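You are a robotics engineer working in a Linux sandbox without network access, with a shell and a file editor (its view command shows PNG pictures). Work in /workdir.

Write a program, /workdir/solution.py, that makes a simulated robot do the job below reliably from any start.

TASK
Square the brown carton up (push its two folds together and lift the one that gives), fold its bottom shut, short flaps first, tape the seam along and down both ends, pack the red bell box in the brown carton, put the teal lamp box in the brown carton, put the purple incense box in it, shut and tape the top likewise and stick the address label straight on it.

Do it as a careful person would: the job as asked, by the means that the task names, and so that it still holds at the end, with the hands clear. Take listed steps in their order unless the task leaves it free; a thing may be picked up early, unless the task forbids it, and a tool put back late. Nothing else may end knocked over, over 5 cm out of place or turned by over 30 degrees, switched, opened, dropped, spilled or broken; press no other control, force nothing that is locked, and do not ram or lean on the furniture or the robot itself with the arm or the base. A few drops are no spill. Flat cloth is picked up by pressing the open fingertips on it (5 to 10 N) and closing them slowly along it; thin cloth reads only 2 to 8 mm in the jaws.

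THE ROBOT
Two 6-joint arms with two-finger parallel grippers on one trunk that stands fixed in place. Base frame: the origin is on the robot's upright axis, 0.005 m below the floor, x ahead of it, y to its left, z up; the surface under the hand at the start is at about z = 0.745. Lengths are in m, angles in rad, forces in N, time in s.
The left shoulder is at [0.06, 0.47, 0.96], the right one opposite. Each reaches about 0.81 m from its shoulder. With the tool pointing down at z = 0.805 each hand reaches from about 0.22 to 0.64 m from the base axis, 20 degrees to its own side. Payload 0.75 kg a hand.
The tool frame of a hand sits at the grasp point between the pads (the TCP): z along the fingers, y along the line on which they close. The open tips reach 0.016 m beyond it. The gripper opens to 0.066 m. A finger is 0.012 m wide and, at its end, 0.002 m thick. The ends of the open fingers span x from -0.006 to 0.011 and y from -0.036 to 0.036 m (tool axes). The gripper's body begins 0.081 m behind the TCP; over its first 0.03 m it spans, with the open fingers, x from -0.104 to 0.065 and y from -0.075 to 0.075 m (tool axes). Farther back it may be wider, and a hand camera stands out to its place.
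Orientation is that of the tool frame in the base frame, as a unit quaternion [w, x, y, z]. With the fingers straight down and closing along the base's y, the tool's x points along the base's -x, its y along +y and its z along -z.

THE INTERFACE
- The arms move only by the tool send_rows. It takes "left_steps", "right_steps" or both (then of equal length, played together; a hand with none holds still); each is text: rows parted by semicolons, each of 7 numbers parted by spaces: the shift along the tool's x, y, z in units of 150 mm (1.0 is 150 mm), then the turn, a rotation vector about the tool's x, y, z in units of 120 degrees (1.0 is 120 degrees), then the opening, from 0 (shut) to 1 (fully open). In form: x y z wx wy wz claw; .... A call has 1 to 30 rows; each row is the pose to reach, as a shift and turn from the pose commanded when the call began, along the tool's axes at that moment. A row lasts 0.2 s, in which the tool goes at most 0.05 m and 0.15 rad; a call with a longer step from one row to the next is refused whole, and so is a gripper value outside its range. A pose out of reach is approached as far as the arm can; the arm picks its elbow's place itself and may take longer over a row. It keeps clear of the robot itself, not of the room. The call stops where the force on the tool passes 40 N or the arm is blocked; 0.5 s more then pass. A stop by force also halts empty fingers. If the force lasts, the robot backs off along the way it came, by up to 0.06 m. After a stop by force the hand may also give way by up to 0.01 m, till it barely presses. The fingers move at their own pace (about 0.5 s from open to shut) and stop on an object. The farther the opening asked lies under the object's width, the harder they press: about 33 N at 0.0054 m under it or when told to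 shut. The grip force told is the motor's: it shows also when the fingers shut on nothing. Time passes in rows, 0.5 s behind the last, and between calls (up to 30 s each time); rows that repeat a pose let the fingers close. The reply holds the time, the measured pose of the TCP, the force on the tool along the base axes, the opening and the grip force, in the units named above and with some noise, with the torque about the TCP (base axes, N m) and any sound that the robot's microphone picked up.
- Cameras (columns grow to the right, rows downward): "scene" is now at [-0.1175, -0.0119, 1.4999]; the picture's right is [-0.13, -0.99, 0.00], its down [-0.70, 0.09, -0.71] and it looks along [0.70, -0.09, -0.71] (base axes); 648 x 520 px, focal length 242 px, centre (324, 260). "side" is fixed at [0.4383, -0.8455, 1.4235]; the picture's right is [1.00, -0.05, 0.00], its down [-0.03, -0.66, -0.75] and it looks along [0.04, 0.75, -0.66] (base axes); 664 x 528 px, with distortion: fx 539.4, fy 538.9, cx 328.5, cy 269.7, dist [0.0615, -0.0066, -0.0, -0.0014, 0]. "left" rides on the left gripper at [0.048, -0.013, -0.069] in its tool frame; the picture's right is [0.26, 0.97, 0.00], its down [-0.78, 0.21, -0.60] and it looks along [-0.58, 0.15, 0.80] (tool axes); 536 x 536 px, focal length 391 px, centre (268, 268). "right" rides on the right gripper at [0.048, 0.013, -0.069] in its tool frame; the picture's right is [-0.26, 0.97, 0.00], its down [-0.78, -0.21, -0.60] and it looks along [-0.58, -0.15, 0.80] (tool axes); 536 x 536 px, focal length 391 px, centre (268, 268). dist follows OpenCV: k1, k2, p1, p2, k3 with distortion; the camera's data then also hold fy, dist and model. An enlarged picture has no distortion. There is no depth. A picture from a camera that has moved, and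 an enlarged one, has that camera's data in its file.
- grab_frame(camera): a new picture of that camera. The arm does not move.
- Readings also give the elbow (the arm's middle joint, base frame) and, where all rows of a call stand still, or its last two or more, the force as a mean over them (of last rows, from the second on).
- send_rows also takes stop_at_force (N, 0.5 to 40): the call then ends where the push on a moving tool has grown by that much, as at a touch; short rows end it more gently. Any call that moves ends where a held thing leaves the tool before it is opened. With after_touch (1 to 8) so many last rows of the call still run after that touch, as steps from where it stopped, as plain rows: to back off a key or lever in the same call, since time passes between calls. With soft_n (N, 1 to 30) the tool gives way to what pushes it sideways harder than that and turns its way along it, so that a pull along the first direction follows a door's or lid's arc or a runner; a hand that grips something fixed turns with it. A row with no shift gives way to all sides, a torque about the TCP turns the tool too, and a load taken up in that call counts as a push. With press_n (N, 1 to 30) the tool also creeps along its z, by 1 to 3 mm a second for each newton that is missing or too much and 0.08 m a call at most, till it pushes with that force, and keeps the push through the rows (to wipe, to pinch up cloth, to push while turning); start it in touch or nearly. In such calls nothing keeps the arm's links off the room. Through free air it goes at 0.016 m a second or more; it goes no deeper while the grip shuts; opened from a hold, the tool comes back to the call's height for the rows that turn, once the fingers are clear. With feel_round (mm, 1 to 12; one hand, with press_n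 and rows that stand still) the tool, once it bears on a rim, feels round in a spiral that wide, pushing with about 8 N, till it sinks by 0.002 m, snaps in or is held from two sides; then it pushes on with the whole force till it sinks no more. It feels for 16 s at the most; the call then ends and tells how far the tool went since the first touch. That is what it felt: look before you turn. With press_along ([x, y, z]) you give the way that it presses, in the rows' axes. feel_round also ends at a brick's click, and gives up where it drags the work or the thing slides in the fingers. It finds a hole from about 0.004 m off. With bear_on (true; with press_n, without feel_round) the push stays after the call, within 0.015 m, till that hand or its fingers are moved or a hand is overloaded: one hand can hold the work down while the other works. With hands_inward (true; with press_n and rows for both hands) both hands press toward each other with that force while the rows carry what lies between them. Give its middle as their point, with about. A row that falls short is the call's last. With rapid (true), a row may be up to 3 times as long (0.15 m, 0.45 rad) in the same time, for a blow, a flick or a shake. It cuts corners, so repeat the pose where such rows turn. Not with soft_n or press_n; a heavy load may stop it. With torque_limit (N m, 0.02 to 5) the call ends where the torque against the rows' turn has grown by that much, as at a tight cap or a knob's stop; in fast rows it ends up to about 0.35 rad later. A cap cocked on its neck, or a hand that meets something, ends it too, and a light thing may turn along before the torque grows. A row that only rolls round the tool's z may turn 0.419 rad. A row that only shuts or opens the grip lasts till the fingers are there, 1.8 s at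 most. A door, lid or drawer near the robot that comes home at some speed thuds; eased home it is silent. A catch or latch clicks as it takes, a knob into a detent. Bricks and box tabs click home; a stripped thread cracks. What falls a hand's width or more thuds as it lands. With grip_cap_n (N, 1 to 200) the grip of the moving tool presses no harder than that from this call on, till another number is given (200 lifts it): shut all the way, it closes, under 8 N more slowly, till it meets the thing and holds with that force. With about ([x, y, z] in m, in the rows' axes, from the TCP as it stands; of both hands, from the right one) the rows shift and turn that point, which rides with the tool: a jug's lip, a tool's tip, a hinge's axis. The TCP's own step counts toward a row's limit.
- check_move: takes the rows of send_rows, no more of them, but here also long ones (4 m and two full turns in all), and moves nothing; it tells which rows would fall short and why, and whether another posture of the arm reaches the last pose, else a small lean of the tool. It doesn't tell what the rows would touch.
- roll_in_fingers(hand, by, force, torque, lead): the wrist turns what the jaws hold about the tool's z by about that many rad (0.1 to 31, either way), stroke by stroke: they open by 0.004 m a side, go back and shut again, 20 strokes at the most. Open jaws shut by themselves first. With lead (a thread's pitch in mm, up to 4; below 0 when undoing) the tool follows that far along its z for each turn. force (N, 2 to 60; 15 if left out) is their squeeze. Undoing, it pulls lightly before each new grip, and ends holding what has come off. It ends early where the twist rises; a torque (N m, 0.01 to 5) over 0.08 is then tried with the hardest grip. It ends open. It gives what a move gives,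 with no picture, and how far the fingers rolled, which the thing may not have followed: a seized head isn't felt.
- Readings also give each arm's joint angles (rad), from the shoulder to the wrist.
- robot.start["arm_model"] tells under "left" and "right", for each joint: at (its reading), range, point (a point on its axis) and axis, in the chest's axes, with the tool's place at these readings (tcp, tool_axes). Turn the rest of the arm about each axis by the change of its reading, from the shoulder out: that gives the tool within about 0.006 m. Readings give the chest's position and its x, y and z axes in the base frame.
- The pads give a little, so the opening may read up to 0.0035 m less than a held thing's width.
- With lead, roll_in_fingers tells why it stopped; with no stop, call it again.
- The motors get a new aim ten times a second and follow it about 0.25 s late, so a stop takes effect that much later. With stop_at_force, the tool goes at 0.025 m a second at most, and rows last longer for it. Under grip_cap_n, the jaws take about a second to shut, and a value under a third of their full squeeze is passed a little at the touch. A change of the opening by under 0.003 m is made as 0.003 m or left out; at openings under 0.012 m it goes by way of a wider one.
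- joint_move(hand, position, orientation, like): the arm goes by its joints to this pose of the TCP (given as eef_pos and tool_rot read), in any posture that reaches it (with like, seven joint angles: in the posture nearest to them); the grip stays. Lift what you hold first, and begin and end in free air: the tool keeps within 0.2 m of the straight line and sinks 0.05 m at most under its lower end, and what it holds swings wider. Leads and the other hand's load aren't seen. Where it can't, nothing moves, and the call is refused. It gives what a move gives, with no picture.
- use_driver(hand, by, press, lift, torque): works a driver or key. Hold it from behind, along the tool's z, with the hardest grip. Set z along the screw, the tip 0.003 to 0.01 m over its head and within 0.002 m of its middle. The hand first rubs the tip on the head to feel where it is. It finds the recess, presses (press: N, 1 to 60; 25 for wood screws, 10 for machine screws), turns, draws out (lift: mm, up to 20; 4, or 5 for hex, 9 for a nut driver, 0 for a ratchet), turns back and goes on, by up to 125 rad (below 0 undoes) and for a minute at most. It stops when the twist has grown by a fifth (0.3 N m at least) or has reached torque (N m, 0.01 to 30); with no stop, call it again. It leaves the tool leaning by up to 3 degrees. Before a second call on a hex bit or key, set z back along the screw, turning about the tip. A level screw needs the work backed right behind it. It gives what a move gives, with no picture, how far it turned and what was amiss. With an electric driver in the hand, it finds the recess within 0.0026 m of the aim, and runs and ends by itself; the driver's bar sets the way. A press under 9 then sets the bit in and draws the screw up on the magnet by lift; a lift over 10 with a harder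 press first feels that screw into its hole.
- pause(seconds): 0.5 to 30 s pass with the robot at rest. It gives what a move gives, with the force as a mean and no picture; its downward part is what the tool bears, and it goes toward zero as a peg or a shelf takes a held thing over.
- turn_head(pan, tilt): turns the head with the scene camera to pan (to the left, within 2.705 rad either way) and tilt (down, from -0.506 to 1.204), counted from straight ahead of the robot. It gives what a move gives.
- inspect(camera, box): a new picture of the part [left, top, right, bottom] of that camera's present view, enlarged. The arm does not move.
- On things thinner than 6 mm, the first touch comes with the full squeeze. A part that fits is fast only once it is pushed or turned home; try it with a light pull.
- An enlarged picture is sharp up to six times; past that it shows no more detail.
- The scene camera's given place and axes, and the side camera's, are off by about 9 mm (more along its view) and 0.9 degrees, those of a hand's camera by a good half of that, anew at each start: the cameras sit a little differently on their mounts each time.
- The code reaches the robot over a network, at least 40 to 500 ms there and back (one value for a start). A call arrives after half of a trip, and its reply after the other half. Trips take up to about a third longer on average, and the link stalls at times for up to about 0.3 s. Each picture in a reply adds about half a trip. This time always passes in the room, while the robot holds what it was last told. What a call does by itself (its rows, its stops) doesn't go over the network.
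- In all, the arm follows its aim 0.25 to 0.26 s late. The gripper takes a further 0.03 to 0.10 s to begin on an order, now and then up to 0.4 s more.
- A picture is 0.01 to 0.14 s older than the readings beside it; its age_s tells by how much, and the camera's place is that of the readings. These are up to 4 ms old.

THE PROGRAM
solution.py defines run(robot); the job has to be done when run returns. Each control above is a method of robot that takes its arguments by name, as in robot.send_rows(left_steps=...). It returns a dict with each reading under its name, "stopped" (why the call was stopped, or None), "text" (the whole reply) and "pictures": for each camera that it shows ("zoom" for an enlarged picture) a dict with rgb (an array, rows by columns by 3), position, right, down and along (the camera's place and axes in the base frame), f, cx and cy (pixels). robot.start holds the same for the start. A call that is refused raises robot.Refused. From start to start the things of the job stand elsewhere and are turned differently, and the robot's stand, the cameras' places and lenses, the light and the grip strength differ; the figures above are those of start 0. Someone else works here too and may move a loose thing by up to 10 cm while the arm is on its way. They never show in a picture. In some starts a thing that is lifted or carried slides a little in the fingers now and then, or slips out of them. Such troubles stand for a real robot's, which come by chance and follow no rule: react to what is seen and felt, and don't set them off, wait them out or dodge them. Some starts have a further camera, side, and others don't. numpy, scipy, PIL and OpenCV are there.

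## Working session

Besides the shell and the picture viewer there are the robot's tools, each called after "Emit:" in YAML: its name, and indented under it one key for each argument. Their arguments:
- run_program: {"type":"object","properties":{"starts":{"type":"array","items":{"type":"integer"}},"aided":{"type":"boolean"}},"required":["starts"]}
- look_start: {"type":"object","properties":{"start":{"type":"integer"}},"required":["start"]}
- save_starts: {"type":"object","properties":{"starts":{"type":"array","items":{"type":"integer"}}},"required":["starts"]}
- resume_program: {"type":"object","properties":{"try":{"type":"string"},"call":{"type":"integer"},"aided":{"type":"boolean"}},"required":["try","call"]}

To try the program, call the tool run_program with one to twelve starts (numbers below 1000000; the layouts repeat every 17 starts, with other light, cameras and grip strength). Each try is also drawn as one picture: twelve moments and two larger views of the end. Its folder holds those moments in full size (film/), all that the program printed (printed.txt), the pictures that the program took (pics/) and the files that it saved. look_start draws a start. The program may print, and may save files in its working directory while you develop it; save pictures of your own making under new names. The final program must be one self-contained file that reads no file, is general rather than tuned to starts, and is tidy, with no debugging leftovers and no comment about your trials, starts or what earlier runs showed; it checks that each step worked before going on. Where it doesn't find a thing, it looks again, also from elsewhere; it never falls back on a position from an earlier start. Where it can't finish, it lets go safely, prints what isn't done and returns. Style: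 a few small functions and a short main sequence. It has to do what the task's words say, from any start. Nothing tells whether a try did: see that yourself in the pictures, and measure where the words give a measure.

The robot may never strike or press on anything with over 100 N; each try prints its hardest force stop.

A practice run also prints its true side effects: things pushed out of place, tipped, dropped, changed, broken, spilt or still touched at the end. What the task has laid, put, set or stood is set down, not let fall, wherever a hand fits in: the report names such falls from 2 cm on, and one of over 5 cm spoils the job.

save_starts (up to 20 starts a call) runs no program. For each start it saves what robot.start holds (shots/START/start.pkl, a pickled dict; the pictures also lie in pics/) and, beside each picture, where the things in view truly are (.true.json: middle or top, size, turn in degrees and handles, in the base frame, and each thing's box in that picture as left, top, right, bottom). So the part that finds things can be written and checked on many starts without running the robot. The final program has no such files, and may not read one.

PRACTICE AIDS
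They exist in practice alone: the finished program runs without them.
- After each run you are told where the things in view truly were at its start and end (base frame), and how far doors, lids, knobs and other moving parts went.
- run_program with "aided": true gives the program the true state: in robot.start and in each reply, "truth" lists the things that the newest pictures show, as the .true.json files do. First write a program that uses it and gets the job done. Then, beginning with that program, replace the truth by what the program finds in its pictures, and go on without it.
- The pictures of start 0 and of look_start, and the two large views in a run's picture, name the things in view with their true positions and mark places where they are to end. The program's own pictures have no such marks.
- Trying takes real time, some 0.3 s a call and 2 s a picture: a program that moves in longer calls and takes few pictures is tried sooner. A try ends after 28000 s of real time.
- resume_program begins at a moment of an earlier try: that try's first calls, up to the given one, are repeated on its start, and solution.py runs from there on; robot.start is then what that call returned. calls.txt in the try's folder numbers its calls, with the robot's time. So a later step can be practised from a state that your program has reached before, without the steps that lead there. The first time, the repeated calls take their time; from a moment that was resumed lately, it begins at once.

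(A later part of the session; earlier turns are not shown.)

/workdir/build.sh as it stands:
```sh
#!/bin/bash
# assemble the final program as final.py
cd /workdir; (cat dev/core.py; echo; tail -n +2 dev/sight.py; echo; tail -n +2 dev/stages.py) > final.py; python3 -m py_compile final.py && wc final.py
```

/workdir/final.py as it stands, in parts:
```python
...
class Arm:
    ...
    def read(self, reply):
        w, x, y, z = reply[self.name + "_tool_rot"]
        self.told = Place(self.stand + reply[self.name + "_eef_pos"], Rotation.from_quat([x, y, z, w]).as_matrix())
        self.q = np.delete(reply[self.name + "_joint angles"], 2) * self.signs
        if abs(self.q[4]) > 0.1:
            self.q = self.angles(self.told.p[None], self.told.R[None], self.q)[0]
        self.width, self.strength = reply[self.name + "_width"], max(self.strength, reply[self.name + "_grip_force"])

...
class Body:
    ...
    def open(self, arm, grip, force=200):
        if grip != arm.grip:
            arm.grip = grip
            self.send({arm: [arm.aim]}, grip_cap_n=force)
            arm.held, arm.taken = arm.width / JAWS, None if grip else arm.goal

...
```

Emit:
run_program:
  starts: [78,58,87,88,89,90,91,92,94,101]
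  aided: true

```text
start 78: the program ran to its end; ended at 1634 s after 528 calls; force stops 0; side effects: none; picture: runs/114_start78/film.png
truly, at the start (base frame, m): brown carton middle [0.395, -0.15, 0.743], turned -69.0 degrees; red bell box middle [0.482, 0.181, 0.791], turned -88.0 degrees; brown carton inside top [0.354, -0.166, 0.83], turned -69.0 degrees; teal lamp box middle [0.485, 0.081, 0.783], turned -88.0 degrees; purple incense box middle [0.568, 0.133, 0.771], turned -88.0 degrees; address label middle [0.343, 0.127, 0.828], turned -88.0 degrees; brown carton front bottom flap middle [0.308, -0.184, 0.743], turned to 0.0 degrees (shut 90.0, open 0.0); brown carton left bottom flap middle [0.299, -0.15, 0.75], turned to 0.0 degrees (shut 90.0, open 0.0); brown carton left wall middle [0.382, -0.117, 0.75], turned to 2.0 degrees (shut 90.0, open 0.0); label feeder middle [0.369, 0.128, 0.791], turned -88.0 degrees; brown carton back bottom flap middle [0.369, -0.342, 0.753], turned to 0.0 degrees (shut 90.0, open 0.0); brown carton back wall middle [0.456, -0.308, 0.753], turned to 178.0 degrees (shut 90.0, open 0.0); brown carton left top flap middle [0.466, -0.085, 0.75], turned to 0.0 degrees (shut 90.0, open 0.0); brown carton front top flap middle [0.483, -0.116, 0.743], turned to 0.0 degrees (shut 90.0, open 0.0); brown carton back top flap middle [0.544, -0.275, 0.753], turned to 0.0 degrees (shut 90.0, open 0.0); order board middle [0.438, 0.13, 0.747], turned -88.0 degrees
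truly, at the end (base frame, m): brown carton middle [0.523, -0.126, 0.794], turned -70.0 degrees; red bell box middle [0.48, -0.091, 0.786], turned -68.0 degrees; brown carton inside top [0.441, -0.157, 0.749], turned -70.0 degrees; teal lamp box middle [0.496, -0.147, 0.775], turned -159.0 degrees; purple incense box middle [0.4, -0.144, 0.766], turned -69.0 degrees; address label middle [0.401, -0.175, 0.846], turned -159.0 degrees; brown carton right top flap middle [0.469, -0.233, 0.84], turned to 91.0 degrees (shut 90.0, open 0.0); brown carton right wall middle [0.485, -0.273, 0.794], turned to 88.5 degrees (shut 90.0, open 0.0); brown carton back top flap middle [0.402, -0.176, 0.844], turned to 90.3 degrees (shut 90.0, open 0.0); brown carton front top flap middle [0.482, -0.141, 0.844], turned to 90.2 degrees (shut 90.0, open 0.0); red tape gun middle [0.447, -0.566, 0.782], turned 12.0 degrees; brown carton back wall middle [0.361, -0.191, 0.794], turned to 91.5 degrees (shut 90.0, open 0.0); tape gun board middle [0.466, -0.542, 0.747], turned -78.0 degrees; brown carton left top flap middle [0.416, -0.085, 0.84], turned to 90.0 degrees (shut 90.0, open 0.0)
truly, parts that move: brown carton front bottom flap turns from 90 (shut) to 0 (open) degrees: 0 at the start, 0 to 90.3 on the way, 90 at the end; brown carton left bottom flap turns from 90 (shut) to 0 (open) degrees: 0 at the start, 0 to 105.4 on the way, 89.7 at the end; brown carton left wall turns from 90 (shut) to 0 (open) degrees: 2 at the start, 2 to 135 on the way, 88.5 at the end; brown carton back bottom flap turns from 90 (shut) to 0 (open) degrees: 0 at the start, -0.2 to 90.3 on the way, 90 at the end; brown carton back wall turns from 90 (shut) to 0 (open) degrees: 178 at the start, 45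 to 178 on the way, 91.5 at the end; brown carton left top flap turns from 90 (shut) to 0 (open) degrees: 0 at the start, 0 to 100.5 on the way, 90 at the end; brown carton front top flap turns from 90 (shut) to 0 (open) degrees: 0 at the start, -0.7 to 90.3 on the way, 90.2 at the end; brown carton back top flap turns from 90 (shut) to 0 (open) degrees: 0 at the start, -0.4 to 90.3 on the way, 90.3 at the end

start 58: the program ran to its end; ended at 1894 s after 550 calls; force stops 1, the hardest at 40 N; side effects: none; picture: runs/114_start58/film.png
truly, at the start (base frame, m): brown carton middle [0.455, -0.114, 0.751], turned -80.0 degrees; red bell box middle [0.517, 0.196, 0.798], turned -81.0 degrees; brown carton inside top [0.411, -0.122, 0.837], turned -80.0 degrees; teal lamp box middle [0.533, 0.098, 0.791], turned -81.0 degrees; purple incense box middle [0.609, 0.161, 0.779], turned -81.0 degrees; address label middle [0.387, 0.125, 0.836], turned -81.0 degrees; label feeder middle [0.413, 0.129, 0.798], turned -81.0 degrees; brown carton left bottom flap middle [0.36, -0.095, 0.757], turned to 0.0 degrees (shut 90.0, open 0.0); order board middle [0.481, 0.14, 0.755], turned -81.0 degrees; brown carton front bottom flap middle [0.362, -0.131, 0.751], turned to 0.0 degrees (shut 90.0, open 0.0); brown carton left wall middle [0.448, -0.079, 0.757], turned to 2.0 degrees (shut 90.0, open 0.0); brown carton back bottom flap middle [0.393, -0.298, 0.76], turned to 0.0 degrees (shut 90.0, open 0.0); brown carton left top flap middle [0.537, -0.063, 0.757], turned to 0.0 degrees (shut 90.0, open 0.0); brown carton right bottom flap middle [0.403, -0.332, 0.754], turned to -0.0 degrees (shut 90.0, open 0.0); brown carton back wall middle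 [0.486, -0.281, 0.76], turned to 178.0 degrees (shut 90.0, open 0.0); brown carton front top flap middle [0.547, -0.096, 0.751], turned to 0.0 degrees (shut 90.0, open 0.0)
truly, at the end (base frame, m): brown carton middle [0.516, -0.127, 0.801], turned -68.0 degrees; red bell box middle [0.471, -0.087, 0.793], turned -68.0 degrees; brown carton inside top [0.436, -0.159, 0.757], turned -68.0 degrees; teal lamp box middle [0.49, -0.143, 0.782], turned -157.0 degrees; purple incense box middle [0.393, -0.144, 0.774], turned -69.0 degrees; address label middle [0.392, -0.168, 0.854], turned -156.0 degrees; brown carton right top flap middle [0.465, -0.233, 0.847], turned to 91.7 degrees (shut 90.0, open 0.0); brown carton right wall middle [0.481, -0.273, 0.801], turned to 88.8 degrees (shut 90.0, open 0.0); brown carton back top flap middle [0.396, -0.178, 0.852], turned to 90.2 degrees (shut 90.0, open 0.0); brown carton front top flap middle [0.476, -0.142, 0.852], turned to 90.2 degrees (shut 90.0, open 0.0); red tape gun middle [0.563, -0.554, 0.79], turned 9.0 degrees; brown carton back wall middle [0.356, -0.194, 0.801], turned to 91.2 degrees (shut 90.0, open 0.0); brown carton right bottom flap middle [0.465, -0.233, 0.754], turned to 89.7 degrees (shut 90.0, open 0.0); brown carton left top flap middle [0.408, -0.087, 0.848], turned to 89.9 degrees (shut 90.0, open 0.0); label feeder middle [0.413, 0.129, 0.798], turned -81.0 degrees
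truly, parts that move: brown carton left bottom flap turns from 90 (shut) to 0 (open) degrees: 0 at the start, 0 to 106 on the way, 89.7 at the end; brown carton front bottom flap turns from 90 (shut) to 0 (open) degrees: 0 at the start, -0.5 to 90.3 on the way, 90 at the end; brown carton left wall turns from 90 (shut) to 0 (open) degrees: 2 at the start, 2 to 135 on the way, 88.8 at the end; brown carton back bottom flap turns from 90 (shut) to 0 (open) degrees: 0 at the start, -0.4 to 90.3 on the way, 90 at the end; brown carton left top flap turns from 90 (shut) to 0 (open) degrees: 0 at the start, -0.6 to 100.5 on the way, 89.9 at the end; brown carton right bottom flap turns from 90 (shut) to 0 (open) degrees: -0 at the start, -0 to 148.6 on the way, 89.7 at the end; brown carton back wall turns from 90 (shut) to 0 (open) degrees: 178 at the start, 45 to 178 on the way, 91.2 at the end; brown carton front top flap turns from 90 (shut) to 0 (open) degrees: 0 at the start, -0.7 to 90.3 on the way, 90.2 at the end

start 87: the program ran to its end; ended at 1693 s after 540 calls; force stops 0; side effects: none; picture: runs/114_start87/film.png
truly, at the start (base frame, m): brown carton middle [0.491, -0.129, 0.736], turned -85.0 degrees; red bell box middle [0.504, 0.203, 0.783], turned -81.0 degrees; brown carton inside top [0.447, -0.132, 0.822], turned -85.0 degrees; teal lamp box middle [0.521, 0.104, 0.776], turned -81.0 degrees; purple incense box middle [0.596, 0.167, 0.764], turned -81.0 degrees; address label middle [0.374, 0.131, 0.821], turned -81.0 degrees; brown carton left bottom flap middle [0.398, -0.101, 0.743], turned to 0.0 degrees (shut 90.0, open 0.0); brown carton front bottom flap middle [0.397, -0.136, 0.736], turned to 0.0 degrees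 (shut 90.0, open 0.0); brown carton back bottom flap middle [0.411, -0.306, 0.746], turned to 0.0 degrees (shut 90.0, open 0.0); brown carton left wall middle [0.488, -0.094, 0.743], turned to 2.0 degrees (shut 90.0, open 0.0); brown carton back wall middle [0.505, -0.298, 0.746], turned to 178.0 degrees (shut 90.0, open 0.0); label feeder middle [0.4, 0.135, 0.783], turned -81.0 degrees; brown carton left top flap middle [0.578, -0.087, 0.743], turned to 0.0 degrees (shut 90.0, open 0.0); brown carton front top flap middle [0.584, -0.121, 0.736], turned to 0.0 degrees (shut 90.0, open 0.0); brown carton back top flap middle [0.598, -0.291, 0.746], turned to 0.0 degrees (shut 90.0, open 0.0)
truly, at the end (base frame, m): brown carton middle [0.516, -0.121, 0.786], turned -69.0 degrees; red bell box middle [0.473, -0.085, 0.779], turned -70.0 degrees; brown carton inside top [0.435, -0.152, 0.742], turned -69.0 degrees; teal lamp box middle [0.493, -0.141, 0.767], turned -159.0 degrees; purple incense box middle [0.392, -0.137, 0.759], turned -69.0 degrees; address label middle [0.39, -0.159, 0.839], turned -159.0 degrees; brown carton right top flap middle [0.463, -0.228, 0.833], turned to 90.0 degrees (shut 90.0, open 0.0); brown carton right wall middle [0.479, -0.268, 0.786], turned to 88.4 degrees (shut 90.0, open 0.0); brown carton back top flap middle [0.396, -0.172, 0.837], turned to 90.2 degrees (shut 90.0, open 0.0); brown carton front top flap middle [0.476, -0.137, 0.837], turned to 90.2 degrees (shut 90.0, open 0.0); red tape gun middle [0.551, -0.545, 0.775], turned 10.0 degrees; brown carton back wall middle [0.355, -0.188, 0.786], turned to 91.6 degrees (shut 90.0, open 0.0)
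truly, parts that move: brown carton left bottom flap turns from 90 (shut) to 0 (open) degrees: 0 at the start, 0 to 106.1 on the way, 89.7 at the end; brown carton front bottom flap turns from 90 (shut) to 0 (open) degrees: 0 at the start, -1 to 90.3 on the way, 90 at the end; brown carton back bottom flap turns from 90 (shut) to 0 (open) degrees: 0 at the start, -0.8 to 90.3 on the way, 90 at the end; brown carton left wall turns from 90 (shut) to 0 (open) degrees: 2 at the start, 2 to 135 on the way, 88.4 at the end; brown carton back wall turns from 90 (shut) to 0 (open) degrees: 178 at the start, 45 to 178 on the way, 91.6 at the end; brown carton left top flap turns from 90 (shut) to 0 (open) degrees: 0 at the start, 0 to 100.5 on the way, 90 at the end; brown carton front top flap turns from 90 (shut) to 0 (open) degrees: 0 at the start, -0.8 to 90.3 on the way, 90.2 at the end; brown carton back top flap turns from 90 (shut) to 0 (open) degrees: 0 at the start, -0.5 to 90.3 on the way, 90.2 at the end

start 88: the program ran to its end; ended at 1691 s after 535 calls; force stops 0; side effects: none; picture: runs/114_start88/film.png
truly, at the start (base frame, m): brown carton middle [0.44, -0.085, 0.744], turned -83.0 degrees; red bell box middle [0.528, 0.228, 0.792], turned -94.0 degrees; brown carton inside top [0.395, -0.09, 0.831], turned -83.0 degrees; teal lamp box middle [0.521, 0.128, 0.784], turned -94.0 degrees; purple incense box middle [0.609, 0.172, 0.772], turned -94.0 degrees; address label middle [0.384, 0.188, 0.83], turned -94.0 degrees; label feeder middle [0.41, 0.186, 0.792], turned -94.0 degrees; order board middle [0.479, 0.181, 0.748], turned -94.0 degrees; brown carton left bottom flap middle [0.346, -0.061, 0.751], turned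 to 0.0 degrees (shut 90.0, open 0.0); brown carton front bottom flap middle [0.346, -0.096, 0.744], turned to 0.0 degrees (shut 90.0, open 0.0); brown carton left wall middle [0.435, -0.05, 0.751], turned to 2.0 degrees (shut 90.0, open 0.0); brown carton left top flap middle [0.524, -0.038, 0.751], turned to 0.0 degrees (shut 90.0, open 0.0); brown carton back bottom flap middle [0.368, -0.265, 0.754], turned to 0.0 degrees (shut 90.0, open 0.0); brown carton front top flap middle [0.533, -0.073, 0.744], turned to 0.0 degrees (shut 90.0, open 0.0); brown carton back wall middle [0.461, -0.253, 0.754], turned to 178.0 degrees (shut 90.0, open 0.0); brown carton right bottom flap middle [0.376, -0.299, 0.747], turned to -0.0 degrees (shut 90.0, open 0.0)
truly, at the end (base frame, m): brown carton middle [0.47, -0.066, 0.795], turned -65.0 degrees; red bell box middle [0.421, -0.029, 0.787], turned -65.0 degrees; brown carton inside top [0.391, -0.103, 0.75], turned -65.0 degrees; teal lamp box middle [0.447, -0.088, 0.776], turned -154.0 degrees; purple incense box middle [0.348, -0.09, 0.767], turned -65.0 degrees; address label middle [0.347, -0.114, 0.847], turned -154.0 degrees; brown carton right top flap middle [0.424, -0.177, 0.841], turned to 90.1 degrees (shut 90.0, open 0.0); red tape gun middle [0.443, -0.507, 0.783], turned 5.0 degrees; brown carton right wall middle [0.443, -0.215, 0.795], turned to 88.2 degrees (shut 90.0, open 0.0); brown carton back top flap middle [0.354, -0.126, 0.845], turned to 90.2 degrees (shut 90.0, open 0.0); label feeder middle [0.411, 0.186, 0.792], turned -94.0 degrees; tape gun board middle [0.468, -0.501, 0.748], turned -86.0 degrees; brown carton front top flap middle [0.43, -0.084, 0.845], turned to 90.2 degrees (shut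 90.0, open 0.0)
truly, parts that move: brown carton left bottom flap turns from 90 (shut) to 0 (open) degrees: 0 at the start, 0 to 107.7 on the way, 89.7 at the end; brown carton front bottom flap turns from 90 (shut) to 0 (open) degrees: 0 at the start, -1.4 to 90.3 on the way, 90 at the end; brown carton left wall turns from 90 (shut) to 0 (open) degrees: 2 at the start, 2 to 135 on the way, 88.2 at the end; brown carton left top flap turns from 90 (shut) to 0 (open) degrees: 0 at the start, 0 to 100.5 on the way, 90 at the end; brown carton back bottom flap turns from 90 (shut) to 0 (open) degrees: 0 at the start, -2.2 to 90.3 on the way, 90 at the end; brown carton front top flap turns from 90 (shut) to 0 (open) degrees: 0 at the start, -0.6 to 90.3 on the way, 90.2 at the end; brown carton back wall turns from 90 (shut) to 0 (open) degrees: 178 at the start, 45 to 178 on the way, 91.8 at the end; brown carton right bottom flap turns from 90 (shut) to 0 (open) degrees: -0 at the start, -0 to 147.5 on the way, 89.7 at the end

start 89: the program ran to its end; ended at 1675 s after 523 calls; force stops 0; side effects: none; picture: runs/114_start89/film.png
truly, at the start (base frame, m): brown carton middle [0.423, -0.133, 0.74], turned -80.0 degrees; red bell box middle [0.485, 0.208, 0.788], turned -87.0 degrees; brown carton inside top [0.379, -0.14, 0.827], turned -80.0 degrees; teal lamp box middle [0.49, 0.108, 0.781], turned -87.0 degrees; purple incense box middle [0.572, 0.163, 0.769], turned -87.0 degrees; address label middle [0.348, 0.15, 0.826], turned -87.0 degrees; label feeder middle [0.374, 0.152, 0.788], turned -87.0 degrees; brown carton left bottom flap middle [0.329, -0.113, 0.747], turned to 0.0 degrees (shut 90.0, open 0.0); brown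 carton front bottom flap middle [0.331, -0.149, 0.74], turned to 0.0 degrees (shut 90.0, open 0.0); brown carton left wall middle [0.417, -0.098, 0.747], turned to 2.0 degrees (shut 90.0, open 0.0); order board middle [0.442, 0.156, 0.745], turned -87.0 degrees; brown carton back bottom flap middle [0.36, -0.316, 0.75], turned to 0.0 degrees (shut 90.0, open 0.0); brown carton back wall middle [0.452, -0.3, 0.75], turned to 178.0 degrees (shut 90.0, open 0.0); brown carton right bottom flap middle [0.37, -0.35, 0.743], turned to -0.0 degrees (shut 90.0, open 0.0); brown carton left top flap middle [0.506, -0.083, 0.747], turned to 0.0 degrees (shut 90.0, open 0.0); brown carton front top flap middle [0.516, -0.117, 0.74], turned to 0.0 degrees (shut 90.0, open 0.0)
truly, at the end (base frame, m): brown carton middle [0.483, -0.142, 0.791], turned -77.0 degrees; red bell box middle [0.445, -0.098, 0.783], turned -76.0 degrees; brown carton inside top [0.399, -0.162, 0.746], turned -77.0 degrees; teal lamp box middle [0.458, -0.157, 0.772], turned -167.0 degrees; purple incense box middle [0.36, -0.143, 0.764], turned -76.0 degrees; address label middle [0.354, -0.165, 0.844], turned -166.0 degrees; brown carton right top flap middle [0.416, -0.242, 0.836], turned to 92.2 degrees (shut 90.0, open 0.0); brown carton right wall middle [0.428, -0.284, 0.791], turned to 87.9 degrees (shut 90.0, open 0.0); brown carton back top flap middle [0.358, -0.178, 0.842], turned to 90.2 degrees (shut 90.0, open 0.0); brown carton front top flap middle [0.441, -0.152, 0.842], turned to 90.2 degrees (shut 90.0, open 0.0); red tape gun middle [0.533, -0.591, 0.78], turned 25.0 degrees; brown carton right bottom flap middle [0.416, -0.242, 0.744], turned to 89.7 degrees (shut 90.0, open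 0.0); brown carton back wall middle [0.316, -0.188, 0.791], turned to 92.1 degrees (shut 90.0, open 0.0); brown carton left top flap middle [0.383, -0.088, 0.838], turned to 89.9 degrees (shut 90.0, open 0.0)
truly, parts that move: brown carton left bottom flap turns from 90 (shut) to 0 (open) degrees: 0 at the start, 0 to 109.3 on the way, 89.7 at the end; brown carton front bottom flap turns from 90 (shut) to 0 (open) degrees: 0 at the start, -0.9 to 90.3 on the way, 90 at the end; brown carton left wall turns from 90 (shut) to 0 (open) degrees: 2 at the start, 2 to 135 on the way, 87.9 at the end; brown carton back bottom flap turns from 90 (shut) to 0 (open) degrees: 0 at the start, -1 to 90.3 on the way, 90 at the end; brown carton back wall turns from 90 (shut) to 0 (open) degrees: 178 at the start, 45 to 178 on the way, 92.1 at the end; brown carton right bottom flap turns from 90 (shut) to 0 (open) degrees: -0 at the start, -0 to 152.1 on the way, 89.7 at the end; brown carton left top flap turns from 90 (shut) to 0 (open) degrees: 0 at the start, 0 to 100.5 on the way, 89.9 at the end; brown carton front top flap turns from 90 (shut) to 0 (open) degrees: 0 at the start, -1.1 to 90.3 on the way, 90.2 at the end

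start 90: the program ran to its end; ended at 1649 s after 533 calls; force stops 0; side effects: none; picture: runs/114_start90/film.png
truly, at the start (base frame, m): brown carton middle [0.407, -0.077, 0.743], turned -79.0 degrees; red bell box middle [0.443, 0.223, 0.791], turned -86.0 degrees; brown carton inside top [0.363, -0.086, 0.83], turned -79.0 degrees; teal lamp box middle [0.449, 0.123, 0.784], turned -86.0 degrees; purple incense box middle [0.531, 0.178, 0.772], turned -86.0 degrees; address label middle [0.306, 0.164, 0.829], turned -86.0 degrees; label feeder middle [0.332, 0.166, 0.791], turned -86.0 degrees; brown carton left bottom flap middle [0.312, -0.059, 0.75], turned to 0.0 degrees (shut 90.0, open 0.0); brown carton front bottom flap middle [0.315, -0.095, 0.743], turned to 0.0 degrees (shut 90.0, open 0.0); order board middle [0.401, 0.17, 0.748], turned -86.0 degrees; brown carton left wall middle [0.4, -0.043, 0.75], turned to 2.0 degrees (shut 90.0, open 0.0); brown carton back bottom flap middle [0.346, -0.262, 0.753], turned to 0.0 degrees (shut 90.0, open 0.0); brown carton right bottom flap middle [0.356, -0.295, 0.746], turned to -0.0 degrees (shut 90.0, open 0.0); brown carton back wall middle [0.438, -0.244, 0.753], turned to 178.0 degrees (shut 90.0, open 0.0); brown carton left top flap middle [0.489, -0.026, 0.75], turned to 0.0 degrees (shut 90.0, open 0.0); brown carton right wall middle [0.445, -0.279, 0.746], turned to 2.0 degrees (shut 90.0, open 0.0)
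truly, at the end (base frame, m): brown carton middle [0.435, -0.09, 0.794], turned -66.0 degrees; red bell box middle [0.389, -0.054, 0.786], turned -64.0 degrees; brown carton inside top [0.356, -0.126, 0.749], turned -66.0 degrees; teal lamp box middle [0.414, -0.111, 0.775], turned -156.0 degrees; purple incense box middle [0.314, -0.113, 0.766], turned -65.0 degrees; address label middle [0.311, -0.134, 0.846], turned -155.0 degrees; brown carton right top flap middle [0.389, -0.2, 0.84], turned to 91.0 degrees (shut 90.0, open 0.0); brown carton right wall middle [0.407, -0.239, 0.794], turned to 88.4 degrees (shut 90.0, open 0.0); red tape gun middle [0.534, -0.525, 0.783], turned 18.0 degrees; brown carton back top flap middle [0.319, -0.148, 0.844], turned to 90.2 degrees (shut 90.0, open 0.0); brown carton front top flap middle [0.396, -0.108, 0.845], turned to 90.2 degrees (shut 90.0, open 0.0); tape gun board middle [0.56, -0.513, 0.748], turned -72.0 degrees; label feeder middle [0.332, 0.166, 0.791], turned -86.0 degrees
truly, parts that move: brown carton left bottom flap turns from 90 (shut) to 0 (open) degrees: 0 at the start, 0 to 107.9 on the way, 89.7 at the end; brown carton front bottom flap turns from 90 (shut) to 0 (open) degrees: 0 at the start, -1.1 to 90.3 on the way, 90 at the end; brown carton left wall turns from 90 (shut) to 0 (open) degrees: 2 at the start, 2 to 135 on the way, 88.4 at the end; brown carton back bottom flap turns from 90 (shut) to 0 (open) degrees: 0 at the start, -2.6 to 90.3 on the way, 90 at the end; brown carton right bottom flap turns from 90 (shut) to 0 (open) degrees: -0 at the start, -0 to 150.5 on the way, 89.7 at the end; brown carton back wall turns from 90 (shut) to 0 (open) degrees: 178 at the start, 45 to 178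 on the way, 91.6 at the end; brown carton left top flap turns from 90 (shut) to 0 (open) degrees: 0 at the start, 0 to 100.6 on the way, 89.9 at the end; brown carton right wall turns from 90 (shut) to 0 (open) degrees: 2 at the start, 2 to 135 on the way, 88.4 at the end

start 91: the program ran to its end; ended at 1706 s after 552 calls; force stops 0; side effects: none; picture: runs/114_start91/film.png
truly, at the start (base frame, m): brown carton middle [0.436, -0.104, 0.739], turned -94.0 degrees; red bell box middle [0.556, 0.175, 0.787], turned -97.0 degrees; brown carton inside top [0.392, -0.101, 0.826], turned -94.0 degrees; teal lamp box middle [0.545, 0.076, 0.779], turned -97.0 degrees; purple incense box middle [0.635, 0.115, 0.767], turned -97.0 degrees; address label middle [0.411, 0.141, 0.824], turned -97.0 degrees; brown carton left bottom flap middle [0.349, -0.063, 0.746], turned to 0.0 degrees (shut 90.0, open 0.0); brown carton front bottom flap middle [0.343, -0.098, 0.739], turned to 0.0 degrees (shut 90.0, open 0.0); brown carton left wall middle [0.439, -0.069, 0.746], turned to 2.0 degrees (shut 90.0, open 0.0); brown carton back bottom flap middle [0.331, -0.267, 0.749], turned to 0.0 degrees (shut 90.0, open 0.0); brown carton back wall middle [0.425, -0.274, 0.749], turned to 178.0 degrees (shut 90.0, open 0.0); brown carton left top flap middle [0.528, -0.075, 0.746], turned to 0.0 degrees (shut 90.0, open 0.0); brown carton front top flap middle [0.53, -0.111, 0.739], turned to 0.0 degrees (shut 90.0, open 0.0); label feeder middle [0.437, 0.138, 0.787], turned -97.0 degrees; brown carton back top flap middle [0.518, -0.28, 0.749], turned to 0.0 degrees (shut 90.0, open 0.0); order board middle [0.506, 0.13, 0.743], turned -97.0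 degrees
truly, at the end (base frame, m): brown carton middle [0.482, -0.114, 0.79], turned -64.0 degrees; red bell box middle [0.435, -0.08, 0.782], turned -65.0 degrees; brown carton inside top [0.403, -0.152, 0.745], turned -64.0 degrees; teal lamp box middle [0.459, -0.137, 0.771], turned -154.0 degrees; purple incense box middle [0.361, -0.14, 0.762], turned -65.0 degrees; address label middle [0.366, -0.167, 0.842], turned -152.0 degrees; brown carton right top flap middle [0.437, -0.225, 0.836], turned to 89.9 degrees (shut 90.0, open 0.0); brown carton right wall middle [0.457, -0.264, 0.79], turned to 88.5 degrees (shut 90.0, open 0.0); brown carton back top flap middle [0.366, -0.175, 0.84], turned to 90.2 degrees (shut 90.0, open 0.0); brown carton front top flap middle [0.443, -0.133, 0.84], turned to 90.2 degrees (shut 90.0, open 0.0); red tape gun middle [0.509, -0.521, 0.778], turned 5.0 degrees; brown carton back wall middle [0.327, -0.193, 0.79], turned to 91.5 degrees (shut 90.0, open 0.0); tape gun board middle [0.537, -0.525, 0.743], turned -92.0 degrees
truly, parts that move: brown carton left bottom flap turns from 90 (shut) to 0 (open) degrees: 0 at the start, 0 to 107.3 on the way, 89.7 at the end; brown carton front bottom flap turns from 90 (shut) to 0 (open) degrees: 0 at the start, -0.9 to 90.3 on the way, 90 at the end; brown carton left wall turns from 90 (shut) to 0 (open) degrees: 2 at the start, 2 to 135 on the way, 88.5 at the end; brown carton back bottom flap turns from 90 (shut) to 0 (open) degrees: 0 at the start, -0.6 to 90.3 on the way, 90 at the end; brown carton back wall turns from 90 (shut) to 0 (open) degrees: 178 at the start, 45 to 178 on the way, 91.5 at the end; brown carton left top flap turns from 90 (shut) to 0 (open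) degrees: 0 at the start, 0 to 100.5 on the way, 89.9 at the end; brown carton front top flap turns from 90 (shut) to 0 (open) degrees: 0 at the start, -0.6 to 90.3 on the way, 90.2 at the end; brown carton back top flap turns from 90 (shut) to 0 (open) degrees: 0 at the start, -0.3 to 90.3 on the way, 90.2 at the end

start 92: the program ran to its end; ended at 1866 s after 552 calls; force stops 0; side effects: none; picture: runs/114_start92/film.png
truly, at the start (base frame, m): brown carton middle [0.397, -0.072, 0.738], turned -80.0 degrees; red bell box middle [0.46, 0.238, 0.785], turned -81.0 degrees; brown carton inside top [0.353, -0.08, 0.824], turned -80.0 degrees; teal lamp box middle [0.476, 0.139, 0.778], turned -81.0 degrees; purple incense box middle [0.552, 0.202, 0.766], turned -81.0 degrees; address label middle [0.33, 0.166, 0.823], turned -81.0 degrees; brown carton front bottom flap middle [0.305, -0.089, 0.738], turned to 0.0 degrees (shut 90.0, open 0.0); brown carton left bottom flap middle [0.302, -0.054, 0.745], turned to 0.0 degrees (shut 90.0, open 0.0); brown carton left wall middle [0.391, -0.038, 0.745], turned to 2.0 degrees (shut 90.0, open 0.0); brown carton back bottom flap middle [0.336, -0.256, 0.748], turned to 0.0 degrees (shut 90.0, open 0.0); brown carton back wall middle [0.428, -0.239, 0.748], turned to 178.0 degrees (shut 90.0, open 0.0); brown carton right bottom flap middle [0.346, -0.29, 0.741], turned to -0.0 degrees (shut 90.0, open 0.0); brown carton left top flap middle [0.479, -0.021, 0.745], turned to 0.0 degrees (shut 90.0, open 0.0); brown carton front top flap middle [0.49, -0.055, 0.738], turned to 0.0 degrees (shut 90.0, open 0.0); brown carton right wall middle [0.435, -0.274, 0.741], turned to 2.0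 degrees (shut 90.0, open 0.0); label feeder middle [0.355, 0.17, 0.785], turned -81.0 degrees
truly, at the end (base frame, m): brown carton middle [0.486, -0.082, 0.788], turned -65.0 degrees; red bell box middle [0.437, -0.045, 0.781], turned -64.0 degrees; brown carton inside top [0.407, -0.119, 0.744], turned -65.0 degrees; teal lamp box middle [0.459, -0.103, 0.769], turned -157.0 degrees; purple incense box middle [0.363, -0.105, 0.761], turned -64.0 degrees; address label middle [0.365, -0.132, 0.841], turned -155.0 degrees; brown carton right top flap middle [0.441, -0.191, 0.834], turned to 91.2 degrees (shut 90.0, open 0.0); brown carton right wall middle [0.46, -0.23, 0.788], turned to 89.3 degrees (shut 90.0, open 0.0); red tape gun middle [0.512, -0.506, 0.777], turned 9.0 degrees; brown carton back top flap middle [0.369, -0.139, 0.839], turned to 90.2 degrees (shut 90.0, open 0.0); brown carton front top flap middle [0.447, -0.1, 0.839], turned to 90.2 degrees (shut 90.0, open 0.0); tape gun board middle [0.534, -0.5, 0.742], turned -81.0 degrees; label feeder middle [0.355, 0.17, 0.785], turned -81.0 degrees
truly, parts that move: brown carton front bottom flap turns from 90 (shut) to 0 (open) degrees: 0 at the start, -0.9 to 90.3 on the way, 90 at the end; brown carton left bottom flap turns from 90 (shut) to 0 (open) degrees: 0 at the start, 0 to 108.2 on the way, 89.7 at the end; brown carton left wall turns from 90 (shut) to 0 (open) degrees: 2 at the start, 2 to 135 on the way, 89.3 at the end; brown carton back bottom flap turns from 90 (shut) to 0 (open) degrees: 0 at the start, -1.7 to 90.3 on the way, 90 at the end; brown carton back wall turns from 90 (shut) to 0 (open) degrees: 178 at the start, 45 to 178 on the way, 90.7 at the end; brown carton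 right bottom flap turns from 90 (shut) to 0 (open) degrees: -0 at the start, -0 to 150 on the way, 89.7 at the end; brown carton left top flap turns from 90 (shut) to 0 (open) degrees: 0 at the start, -1 to 100.5 on the way, 89.9 at the end; brown carton front top flap turns from 90 (shut) to 0 (open) degrees: 0 at the start, -0.8 to 90.3 on the way, 90.2 at the end

start 94: the program ran to its end; ended at 1852 s after 541 calls; force stops 0; side effects: none; picture: runs/114_start94/film.png
truly, at the start (base frame, m): brown carton middle [0.419, -0.1, 0.734], turned -97.0 degrees; red bell box middle [0.601, 0.188, 0.782], turned -102.0 degrees; brown carton inside top [0.375, -0.094, 0.821], turned -97.0 degrees; teal lamp box middle [0.58, 0.09, 0.774], turned -102.0 degrees; purple incense box middle [0.674, 0.121, 0.762], turned -102.0 degrees; address label middle [0.454, 0.169, 0.819], turned -102.0 degrees; brown carton left bottom flap middle [0.334, -0.053, 0.741], turned to 0.0 degrees (shut 90.0, open 0.0); brown carton front bottom flap middle [0.326, -0.088, 0.734], turned to 0.0 degrees (shut 90.0, open 0.0); brown carton left wall middle [0.424, -0.065, 0.741], turned to 2.0 degrees (shut 90.0, open 0.0); brown carton back bottom flap middle [0.304, -0.256, 0.744], turned to 0.0 degrees (shut 90.0, open 0.0); brown carton right bottom flap middle [0.304, -0.291, 0.737], turned to -0.0 degrees (shut 90.0, open 0.0); brown carton back wall middle [0.397, -0.268, 0.744], turned to 178.0 degrees (shut 90.0, open 0.0); brown carton left top flap middle [0.513, -0.076, 0.741], turned to 0.0 degrees (shut 90.0, open 0.0); brown carton front top flap middle [0.512, -0.112, 0.734], turned to 0.0 degrees (shut 90.0, open 0.0); brown carton right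 wall middle [0.393, -0.303, 0.737], turned to 2.0 degrees (shut 90.0, open 0.0); brown carton back top flap middle [0.49, -0.28, 0.744], turned to 0.0 degrees (shut 90.0, open 0.0)
truly, at the end (base frame, m): brown carton middle [0.499, -0.09, 0.785], turned -70.0 degrees; red bell box middle [0.455, -0.053, 0.777], turned -161.0 degrees; brown carton inside top [0.418, -0.12, 0.74], turned -70.0 degrees; teal lamp box middle [0.475, -0.104, 0.766], turned -160.0 degrees; purple incense box middle [0.376, -0.105, 0.757], turned -70.0 degrees; address label middle [0.376, -0.131, 0.837], turned -158.0 degrees; brown carton right top flap middle [0.445, -0.197, 0.831], turned to 89.9 degrees (shut 90.0, open 0.0); brown carton right wall middle [0.461, -0.237, 0.785], turned to 87.8 degrees (shut 90.0, open 0.0); brown carton back top flap middle [0.379, -0.141, 0.835], turned to 90.2 degrees (shut 90.0, open 0.0); brown carton front top flap middle [0.459, -0.105, 0.835], turned to 90.2 degrees (shut 90.0, open 0.0); red tape gun middle [0.356, -0.564, 0.773], turned 1.0 degrees; label feeder middle [0.48, 0.163, 0.782], turned -102.0 degrees
truly, parts that move: brown carton left bottom flap turns from 90 (shut) to 0 (open) degrees: 0 at the start, 0 to 106.7 on the way, 89.7 at the end; brown carton front bottom flap turns from 90 (shut) to 0 (open) degrees: 0 at the start, -0.5 to 90.3 on the way, 90 at the end; brown carton left wall turns from 90 (shut) to 0 (open) degrees: 2 at the start, 2 to 135 on the way, 87.8 at the end; brown carton back bottom flap turns from 90 (shut) to 0 (open) degrees: 0 at the start, -0.7 to 90.3 on the way, 90 at the end; brown carton right bottom flap turns from 90 (shut) to 0 (open) degrees: -0 at the start, -0 to 149.8 on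 the way, 89.7 at the end; brown carton back wall turns from 90 (shut) to 0 (open) degrees: 178 at the start, 45 to 178 on the way, 92.2 at the end; brown carton left top flap turns from 90 (shut) to 0 (open) degrees: 0 at the start, -0.7 to 100.5 on the way, 89.9 at the end; brown carton front top flap turns from 90 (shut) to 0 (open) degrees: 0 at the start, -0.7 to 90.3 on the way, 90.2 at the end

start 101: the program ran to its end; ended at 1752 s after 541 calls; force stops 1, the hardest at 40 N; side effects: none; picture: runs/114_start101/film.png
truly, at the start (base frame, m): brown carton middle [0.383, -0.194, 0.746], turned -94.0 degrees; red bell box middle [0.513, 0.117, 0.794], turned -95.0 degrees; brown carton inside top [0.339, -0.191, 0.833], turned -94.0 degrees; teal lamp box middle [0.505, 0.018, 0.787], turned -95.0 degrees; purple incense box middle [0.594, 0.061, 0.775], turned -95.0 degrees; address label middle [0.37, 0.078, 0.832], turned -95.0 degrees; brown carton back top flap middle [0.464, -0.371, 0.756], turned to 0.0 degrees (shut 90.0, open 0.0); brown carton back wall middle [0.371, -0.364, 0.756], turned to 178.0 degrees (shut 90.0, open 0.0); brown carton front top flap middle [0.477, -0.201, 0.746], turned to 0.0 degrees (shut 90.0, open 0.0); brown carton left top flap middle [0.475, -0.166, 0.753], turned to 0.0 degrees (shut 90.0, open 0.0); brown carton back bottom flap middle [0.277, -0.357, 0.756], turned to 0.0 degrees (shut 90.0, open 0.0); brown carton left wall middle [0.386, -0.159, 0.753], turned to 2.0 degrees (shut 90.0, open 0.0); brown carton front bottom flap middle [0.29, -0.188, 0.746], turned to 0.0 degrees (shut 90.0, open 0.0); brown carton left bottom flap middle [0.296, -0.153, 0.753], turned to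 0.0 degrees (shut 90.0, open 0.0); red tape gun middle [0.407, -0.654, 0.786], turned 0.0 degrees; tape gun board middle [0.444, -0.655, 0.751], turned -90.0 degrees
truly, at the end (base frame, m): brown carton middle [0.431, -0.186, 0.797], turned -76.0 degrees; red bell box middle [0.392, -0.141, 0.789], turned -76.0 degrees; brown carton inside top [0.347, -0.208, 0.752], turned -76.0 degrees; teal lamp box middle [0.406, -0.203, 0.778], turned -166.0 degrees; purple incense box middle [0.306, -0.19, 0.769], turned -77.0 degrees; address label middle [0.303, -0.211, 0.85], turned -165.0 degrees; brown carton right top flap middle [0.366, -0.286, 0.843], turned to 91.1 degrees (shut 90.0, open 0.0); brown carton front top flap middle [0.39, -0.197, 0.848], turned to 90.2 degrees (shut 90.0, open 0.0); brown carton right wall middle [0.378, -0.328, 0.797], turned to 88.4 degrees (shut 90.0, open 0.0); brown carton back top flap middle [0.306, -0.223, 0.848], turned to 90.2 degrees (shut 90.0, open 0.0); brown carton left top flap middle [0.329, -0.133, 0.844], turned to 89.9 degrees (shut 90.0, open 0.0); brown carton back wall middle [0.264, -0.233, 0.797], turned to 91.6 degrees (shut 90.0, open 0.0)
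truly, parts that move: brown carton back top flap turns from 90 (shut) to 0 (open) degrees: 0 at the start, -1 to 90.3 on the way, 90.2 at the end; brown carton back wall turns from 90 (shut) to 0 (open) degrees: 178 at the start, 45 to 178 on the way, 91.6 at the end; brown carton front top flap turns from 90 (shut) to 0 (open) degrees: 0 at the start, -0.9 to 90.3 on the way, 90.2 at the end; brown carton left top flap turns from 90 (shut) to 0 (open) degrees: 0 at the start, -1.5 to 100.6 on the way, 89.9 at the end; brown carton back bottom flap turns from 90 (shut) to 0 (open) degrees: 0 at the start, -0.3 to 90.3 on the way, 90 at the end; brown carton left wall turns from 90 (shut) to 0 (open) degrees: 2 at the start, 2 to 135 on the way, 88.4 at the end; brown carton front bottom flap turns from 90 (shut) to 0 (open) degrees: 0 at the start, -0.9 to 90.3 on the way, 90 at the end; brown carton left bottom flap turns from 90 (shut) to 0 (open) degrees: 0 at the start, 0 to 109.9 on the way, 89.7 at the end
```

```bash
cd /workdir; ./odd.sh 114 | grep -v "^\[1[0-7]\] "
```

```text
## 114_start101
[133] standing [0.74] moved[19 -2] 0 77.7 err[-2 1 -1] 0 90 btf=2 lw=78
[489] tape_left_end:494: stopped in row 7 (left hand): 40 N
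0:6 1:94 2:119 3:153 4:196 7:270 8:300 9:396 10:435 13:514 end:541
## 114_start58
chose work_at (array([0.27, -0.09]), 9, 'az', -72) room 0 cpu 10
chose stand_up [0.075, 14] room 0 cpu 0
TIGHT stand_up:189 right q3 -0
TIGHT stand_up:189 right q3 -0
TIGHT shear:214 left far -1
TIGHT shear:215 left far -1
[497] tape_left_end:494: stopped in row 7 (left hand): 40 N
0:6 1:93 2:126 3:161 4:206 7:283 8:312 9:404 10:446 13:523 end:550
## 114_start78
[91] tape gun [0.73] moved[7 -13] 11 err[6 -13] 0
[116] lying [0.59, 0.64] moved[92 1] 1 89.1 err[-4 8] 0 0 lw=95
[118] lying [0.64] moved[1 0] -0 89.6 err[-4 7] 0 0 lw=95
[200] tape gun [0.75] moved[0 0] 0 err[6 -13] 0
[258] tape gun [0.71] moved[14 -19] 1 err[6 -14] 1
[261] standing [0.59, 0.57, 0.55] moved[-5 0] 0 90.1 err[0 0 0] -1 90
[280] lying [0.61, 0.61, 0.62] moved[6 -1] -0 91.2 err[2 -6] -1 180
[320] standing [0.67] moved[-2 6] -2 91.1 err[5 -4 0] -1 90 lw=88
[347] standing [0.67] moved[0 0] 0 90.9 err[5 -4 0] -1 90 lw=88
[436] tape gun [0.66] moved[14 -19] 1 err[6 -14] 1
[439] tape gun [0.76] moved[0 0] -0 err[6 -14] 1
[499] tape gun [0.72] moved[12 -19] 0 err[6 -13] 0
0:6 1:92 2:117 3:148 4:188 7:262 8:293 9:382 10:424 13:501 end:528
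## 114_start87
0:6 1:92 2:125 3:159 4:202 7:278 8:307 9:396 10:437 13:514 end:540
## 114_start88
0:6 1:95 2:119 3:152 4:192 7:267 8:296 9:391 10:430 13:509 end:535
## 114_start89
[18] flat [0.86] moved[13 -1] 7 err[6 11] -0 0
[132] standing [0.82] moved[20 1] -0 75.0 err[1 -1 2] 0 90
[281] lying [0.92] moved[3 -4] -0 92.1 err[1 -6] 0 180
0:6 1:94 2:118 3:151 4:193 7:265 8:294 9:382 10:422 13:497 end:523
## 114_start90
[140] standing [0.82] moved[17 -1] -1 74.9 err[1 0 0] 0 90
0:6 1:93 2:126 3:159 4:201 7:274 8:303 9:391 10:429 13:507 end:533
## 114_start91
chose push_open [0.1, 16, 0] room 0 cpu 4
[278] tape gun [0.87] moved[8 -7] 6 err[0 0] 0
[458] tape gun [0.87] moved[8 -7] 6 err[0 0] 0
[524] tape gun [0.87] moved[11 -9] 7 err[1 0] 0
0:6 1:95 2:128 3:161 4:204 7:280 8:310 9:407 10:446 13:526 end:552
## 114_start92
[142] standing [0.84] moved[17 -2] 0 74.2 err[1 0 1] -0 90
chose <lambda> [0, 0, 62] room -1 cpu 0
TIGHT pick:636 right far -1
0:6 1:95 2:128 3:162 4:206 7:284 8:313 9:406 10:447 13:526 end:552
## 114_start94
0:6 1:93 2:117 3:151 4:194 7:269 8:299 9:403 10:442 13:515 end:541
```

```bash
cd /workdir && ./build.sh && cp final.py solution.py && cp final.py final_v3.py && wc -l solution.py && python3 -c "import ast,sys; ast.parse(open('solution.py').read()); import solution; print('ok')" && tail -60 solution.py
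```

```text
 1631  9844 79425 final.py
1631 solution.py
ok
    label, = body.find("address label", feeder_shape, body.board.shifted(*LABEL), 0.05, 15)
    grasp, held = (on_label(label.at(0, -0.044), label.v, 50, grip) for grip in (0.4, 0))
    ways = [grasp.moved(0.04 * (Z - label.v)), grasp.moved(-0.025 * label.v, SLOW), grasp]
    ways += [held.moved(up * Z + ahead * label.v, 0.004) for up, ahead in [(0.02, 0), (0.05, 0.01), (0.08, 0.025), (0.15, 0.05)]]
    ways += [on_label(flap.at(u, 0, height), flap.u, 40) for u, height in [(-0.015, 0.13), (-0.015, 0.08), (-0.037, 0.045), (-0.05, 0.022)]]
    body.visit(body.left, ways)


def dab_label(body, flap):
    """The right hand dabs the label down from its far end on, and the left lets go half way."""
    left, right = body.arms
    dabs = [tips(flap.at(u, 0), aimed(-flap.u, 60), 0.5, SLOW, -8 * Z) for u in np.linspace(0.048, -0.048, 7)]
    ways = [way for dab in dabs for way in (dab.moved(0.015 * Z, STEADY), dab, dab.moved(0.015 * Z, STEADY))]
    body.enter(right, [ways[0].moved(0.04 * Z), *ways])
    body.go(right, *ways[:8])
    body.open(left, 0.15)
    body.go(left, left.goal.moved(-0.03 * flap.u, 0.004), left.goal.moved(0.06 * (Z - flap.u)))
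    body.park(left)
    body.go(right, *ways[8:], ways[-1].moved(0.05 * Z))
    body.park(right)


def stick_label(body):
    """Stick the label along the near flap, beside the seam."""
    flap = body.top.shifted(0, -SIDE / 2, 0.002)
    for _ in range(3):
        body.insist(body.left, peel_label, flap)
        dab_label(body, flap)
        if body.sees(label_shape, flap.turned(Z, 90), 0.03, 5):
            return
        body.check(body.sees(label_shape, body.board.shifted(*LABEL), 0.03, 15), "the label does not lie straight on its flap")
    raise Failed("the label stays on its feeder")


# ---------------------------------------------------------------- the job

JOB = [("find the things", survey), ("open the carton", square), ("square it up", set_square), ("shut and tape its bottom", seal),
       ("turn it over", turn_upright), ("pack the three boxes", pack), ("shut and tape its top", seal), ("stick the label on", stick_label)]


def let_go(body):
    """Put back what the hands hold and draw them clear."""
    with suppress(Failed, body.robot.Refused):
        if body.right.weight:
            body.best(lower_gun, TWISTS)
    for arm in body.arms:
        with suppress(Failed, body.robot.Refused):
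            body.withdraw(arm)


def run(robot):
    body = Worker(robot)
    for done, (_, step) in enumerate(JOB):
        try:
            step(body)
        except (Failed, robot.Refused) as trouble:
            let_go(body)
            print(f"Stopped: {trouble}. Not done: {', '.join(name for name, _ in JOB[done:])}.")
            return
    print("The carton is packed, taped and labelled.")
```

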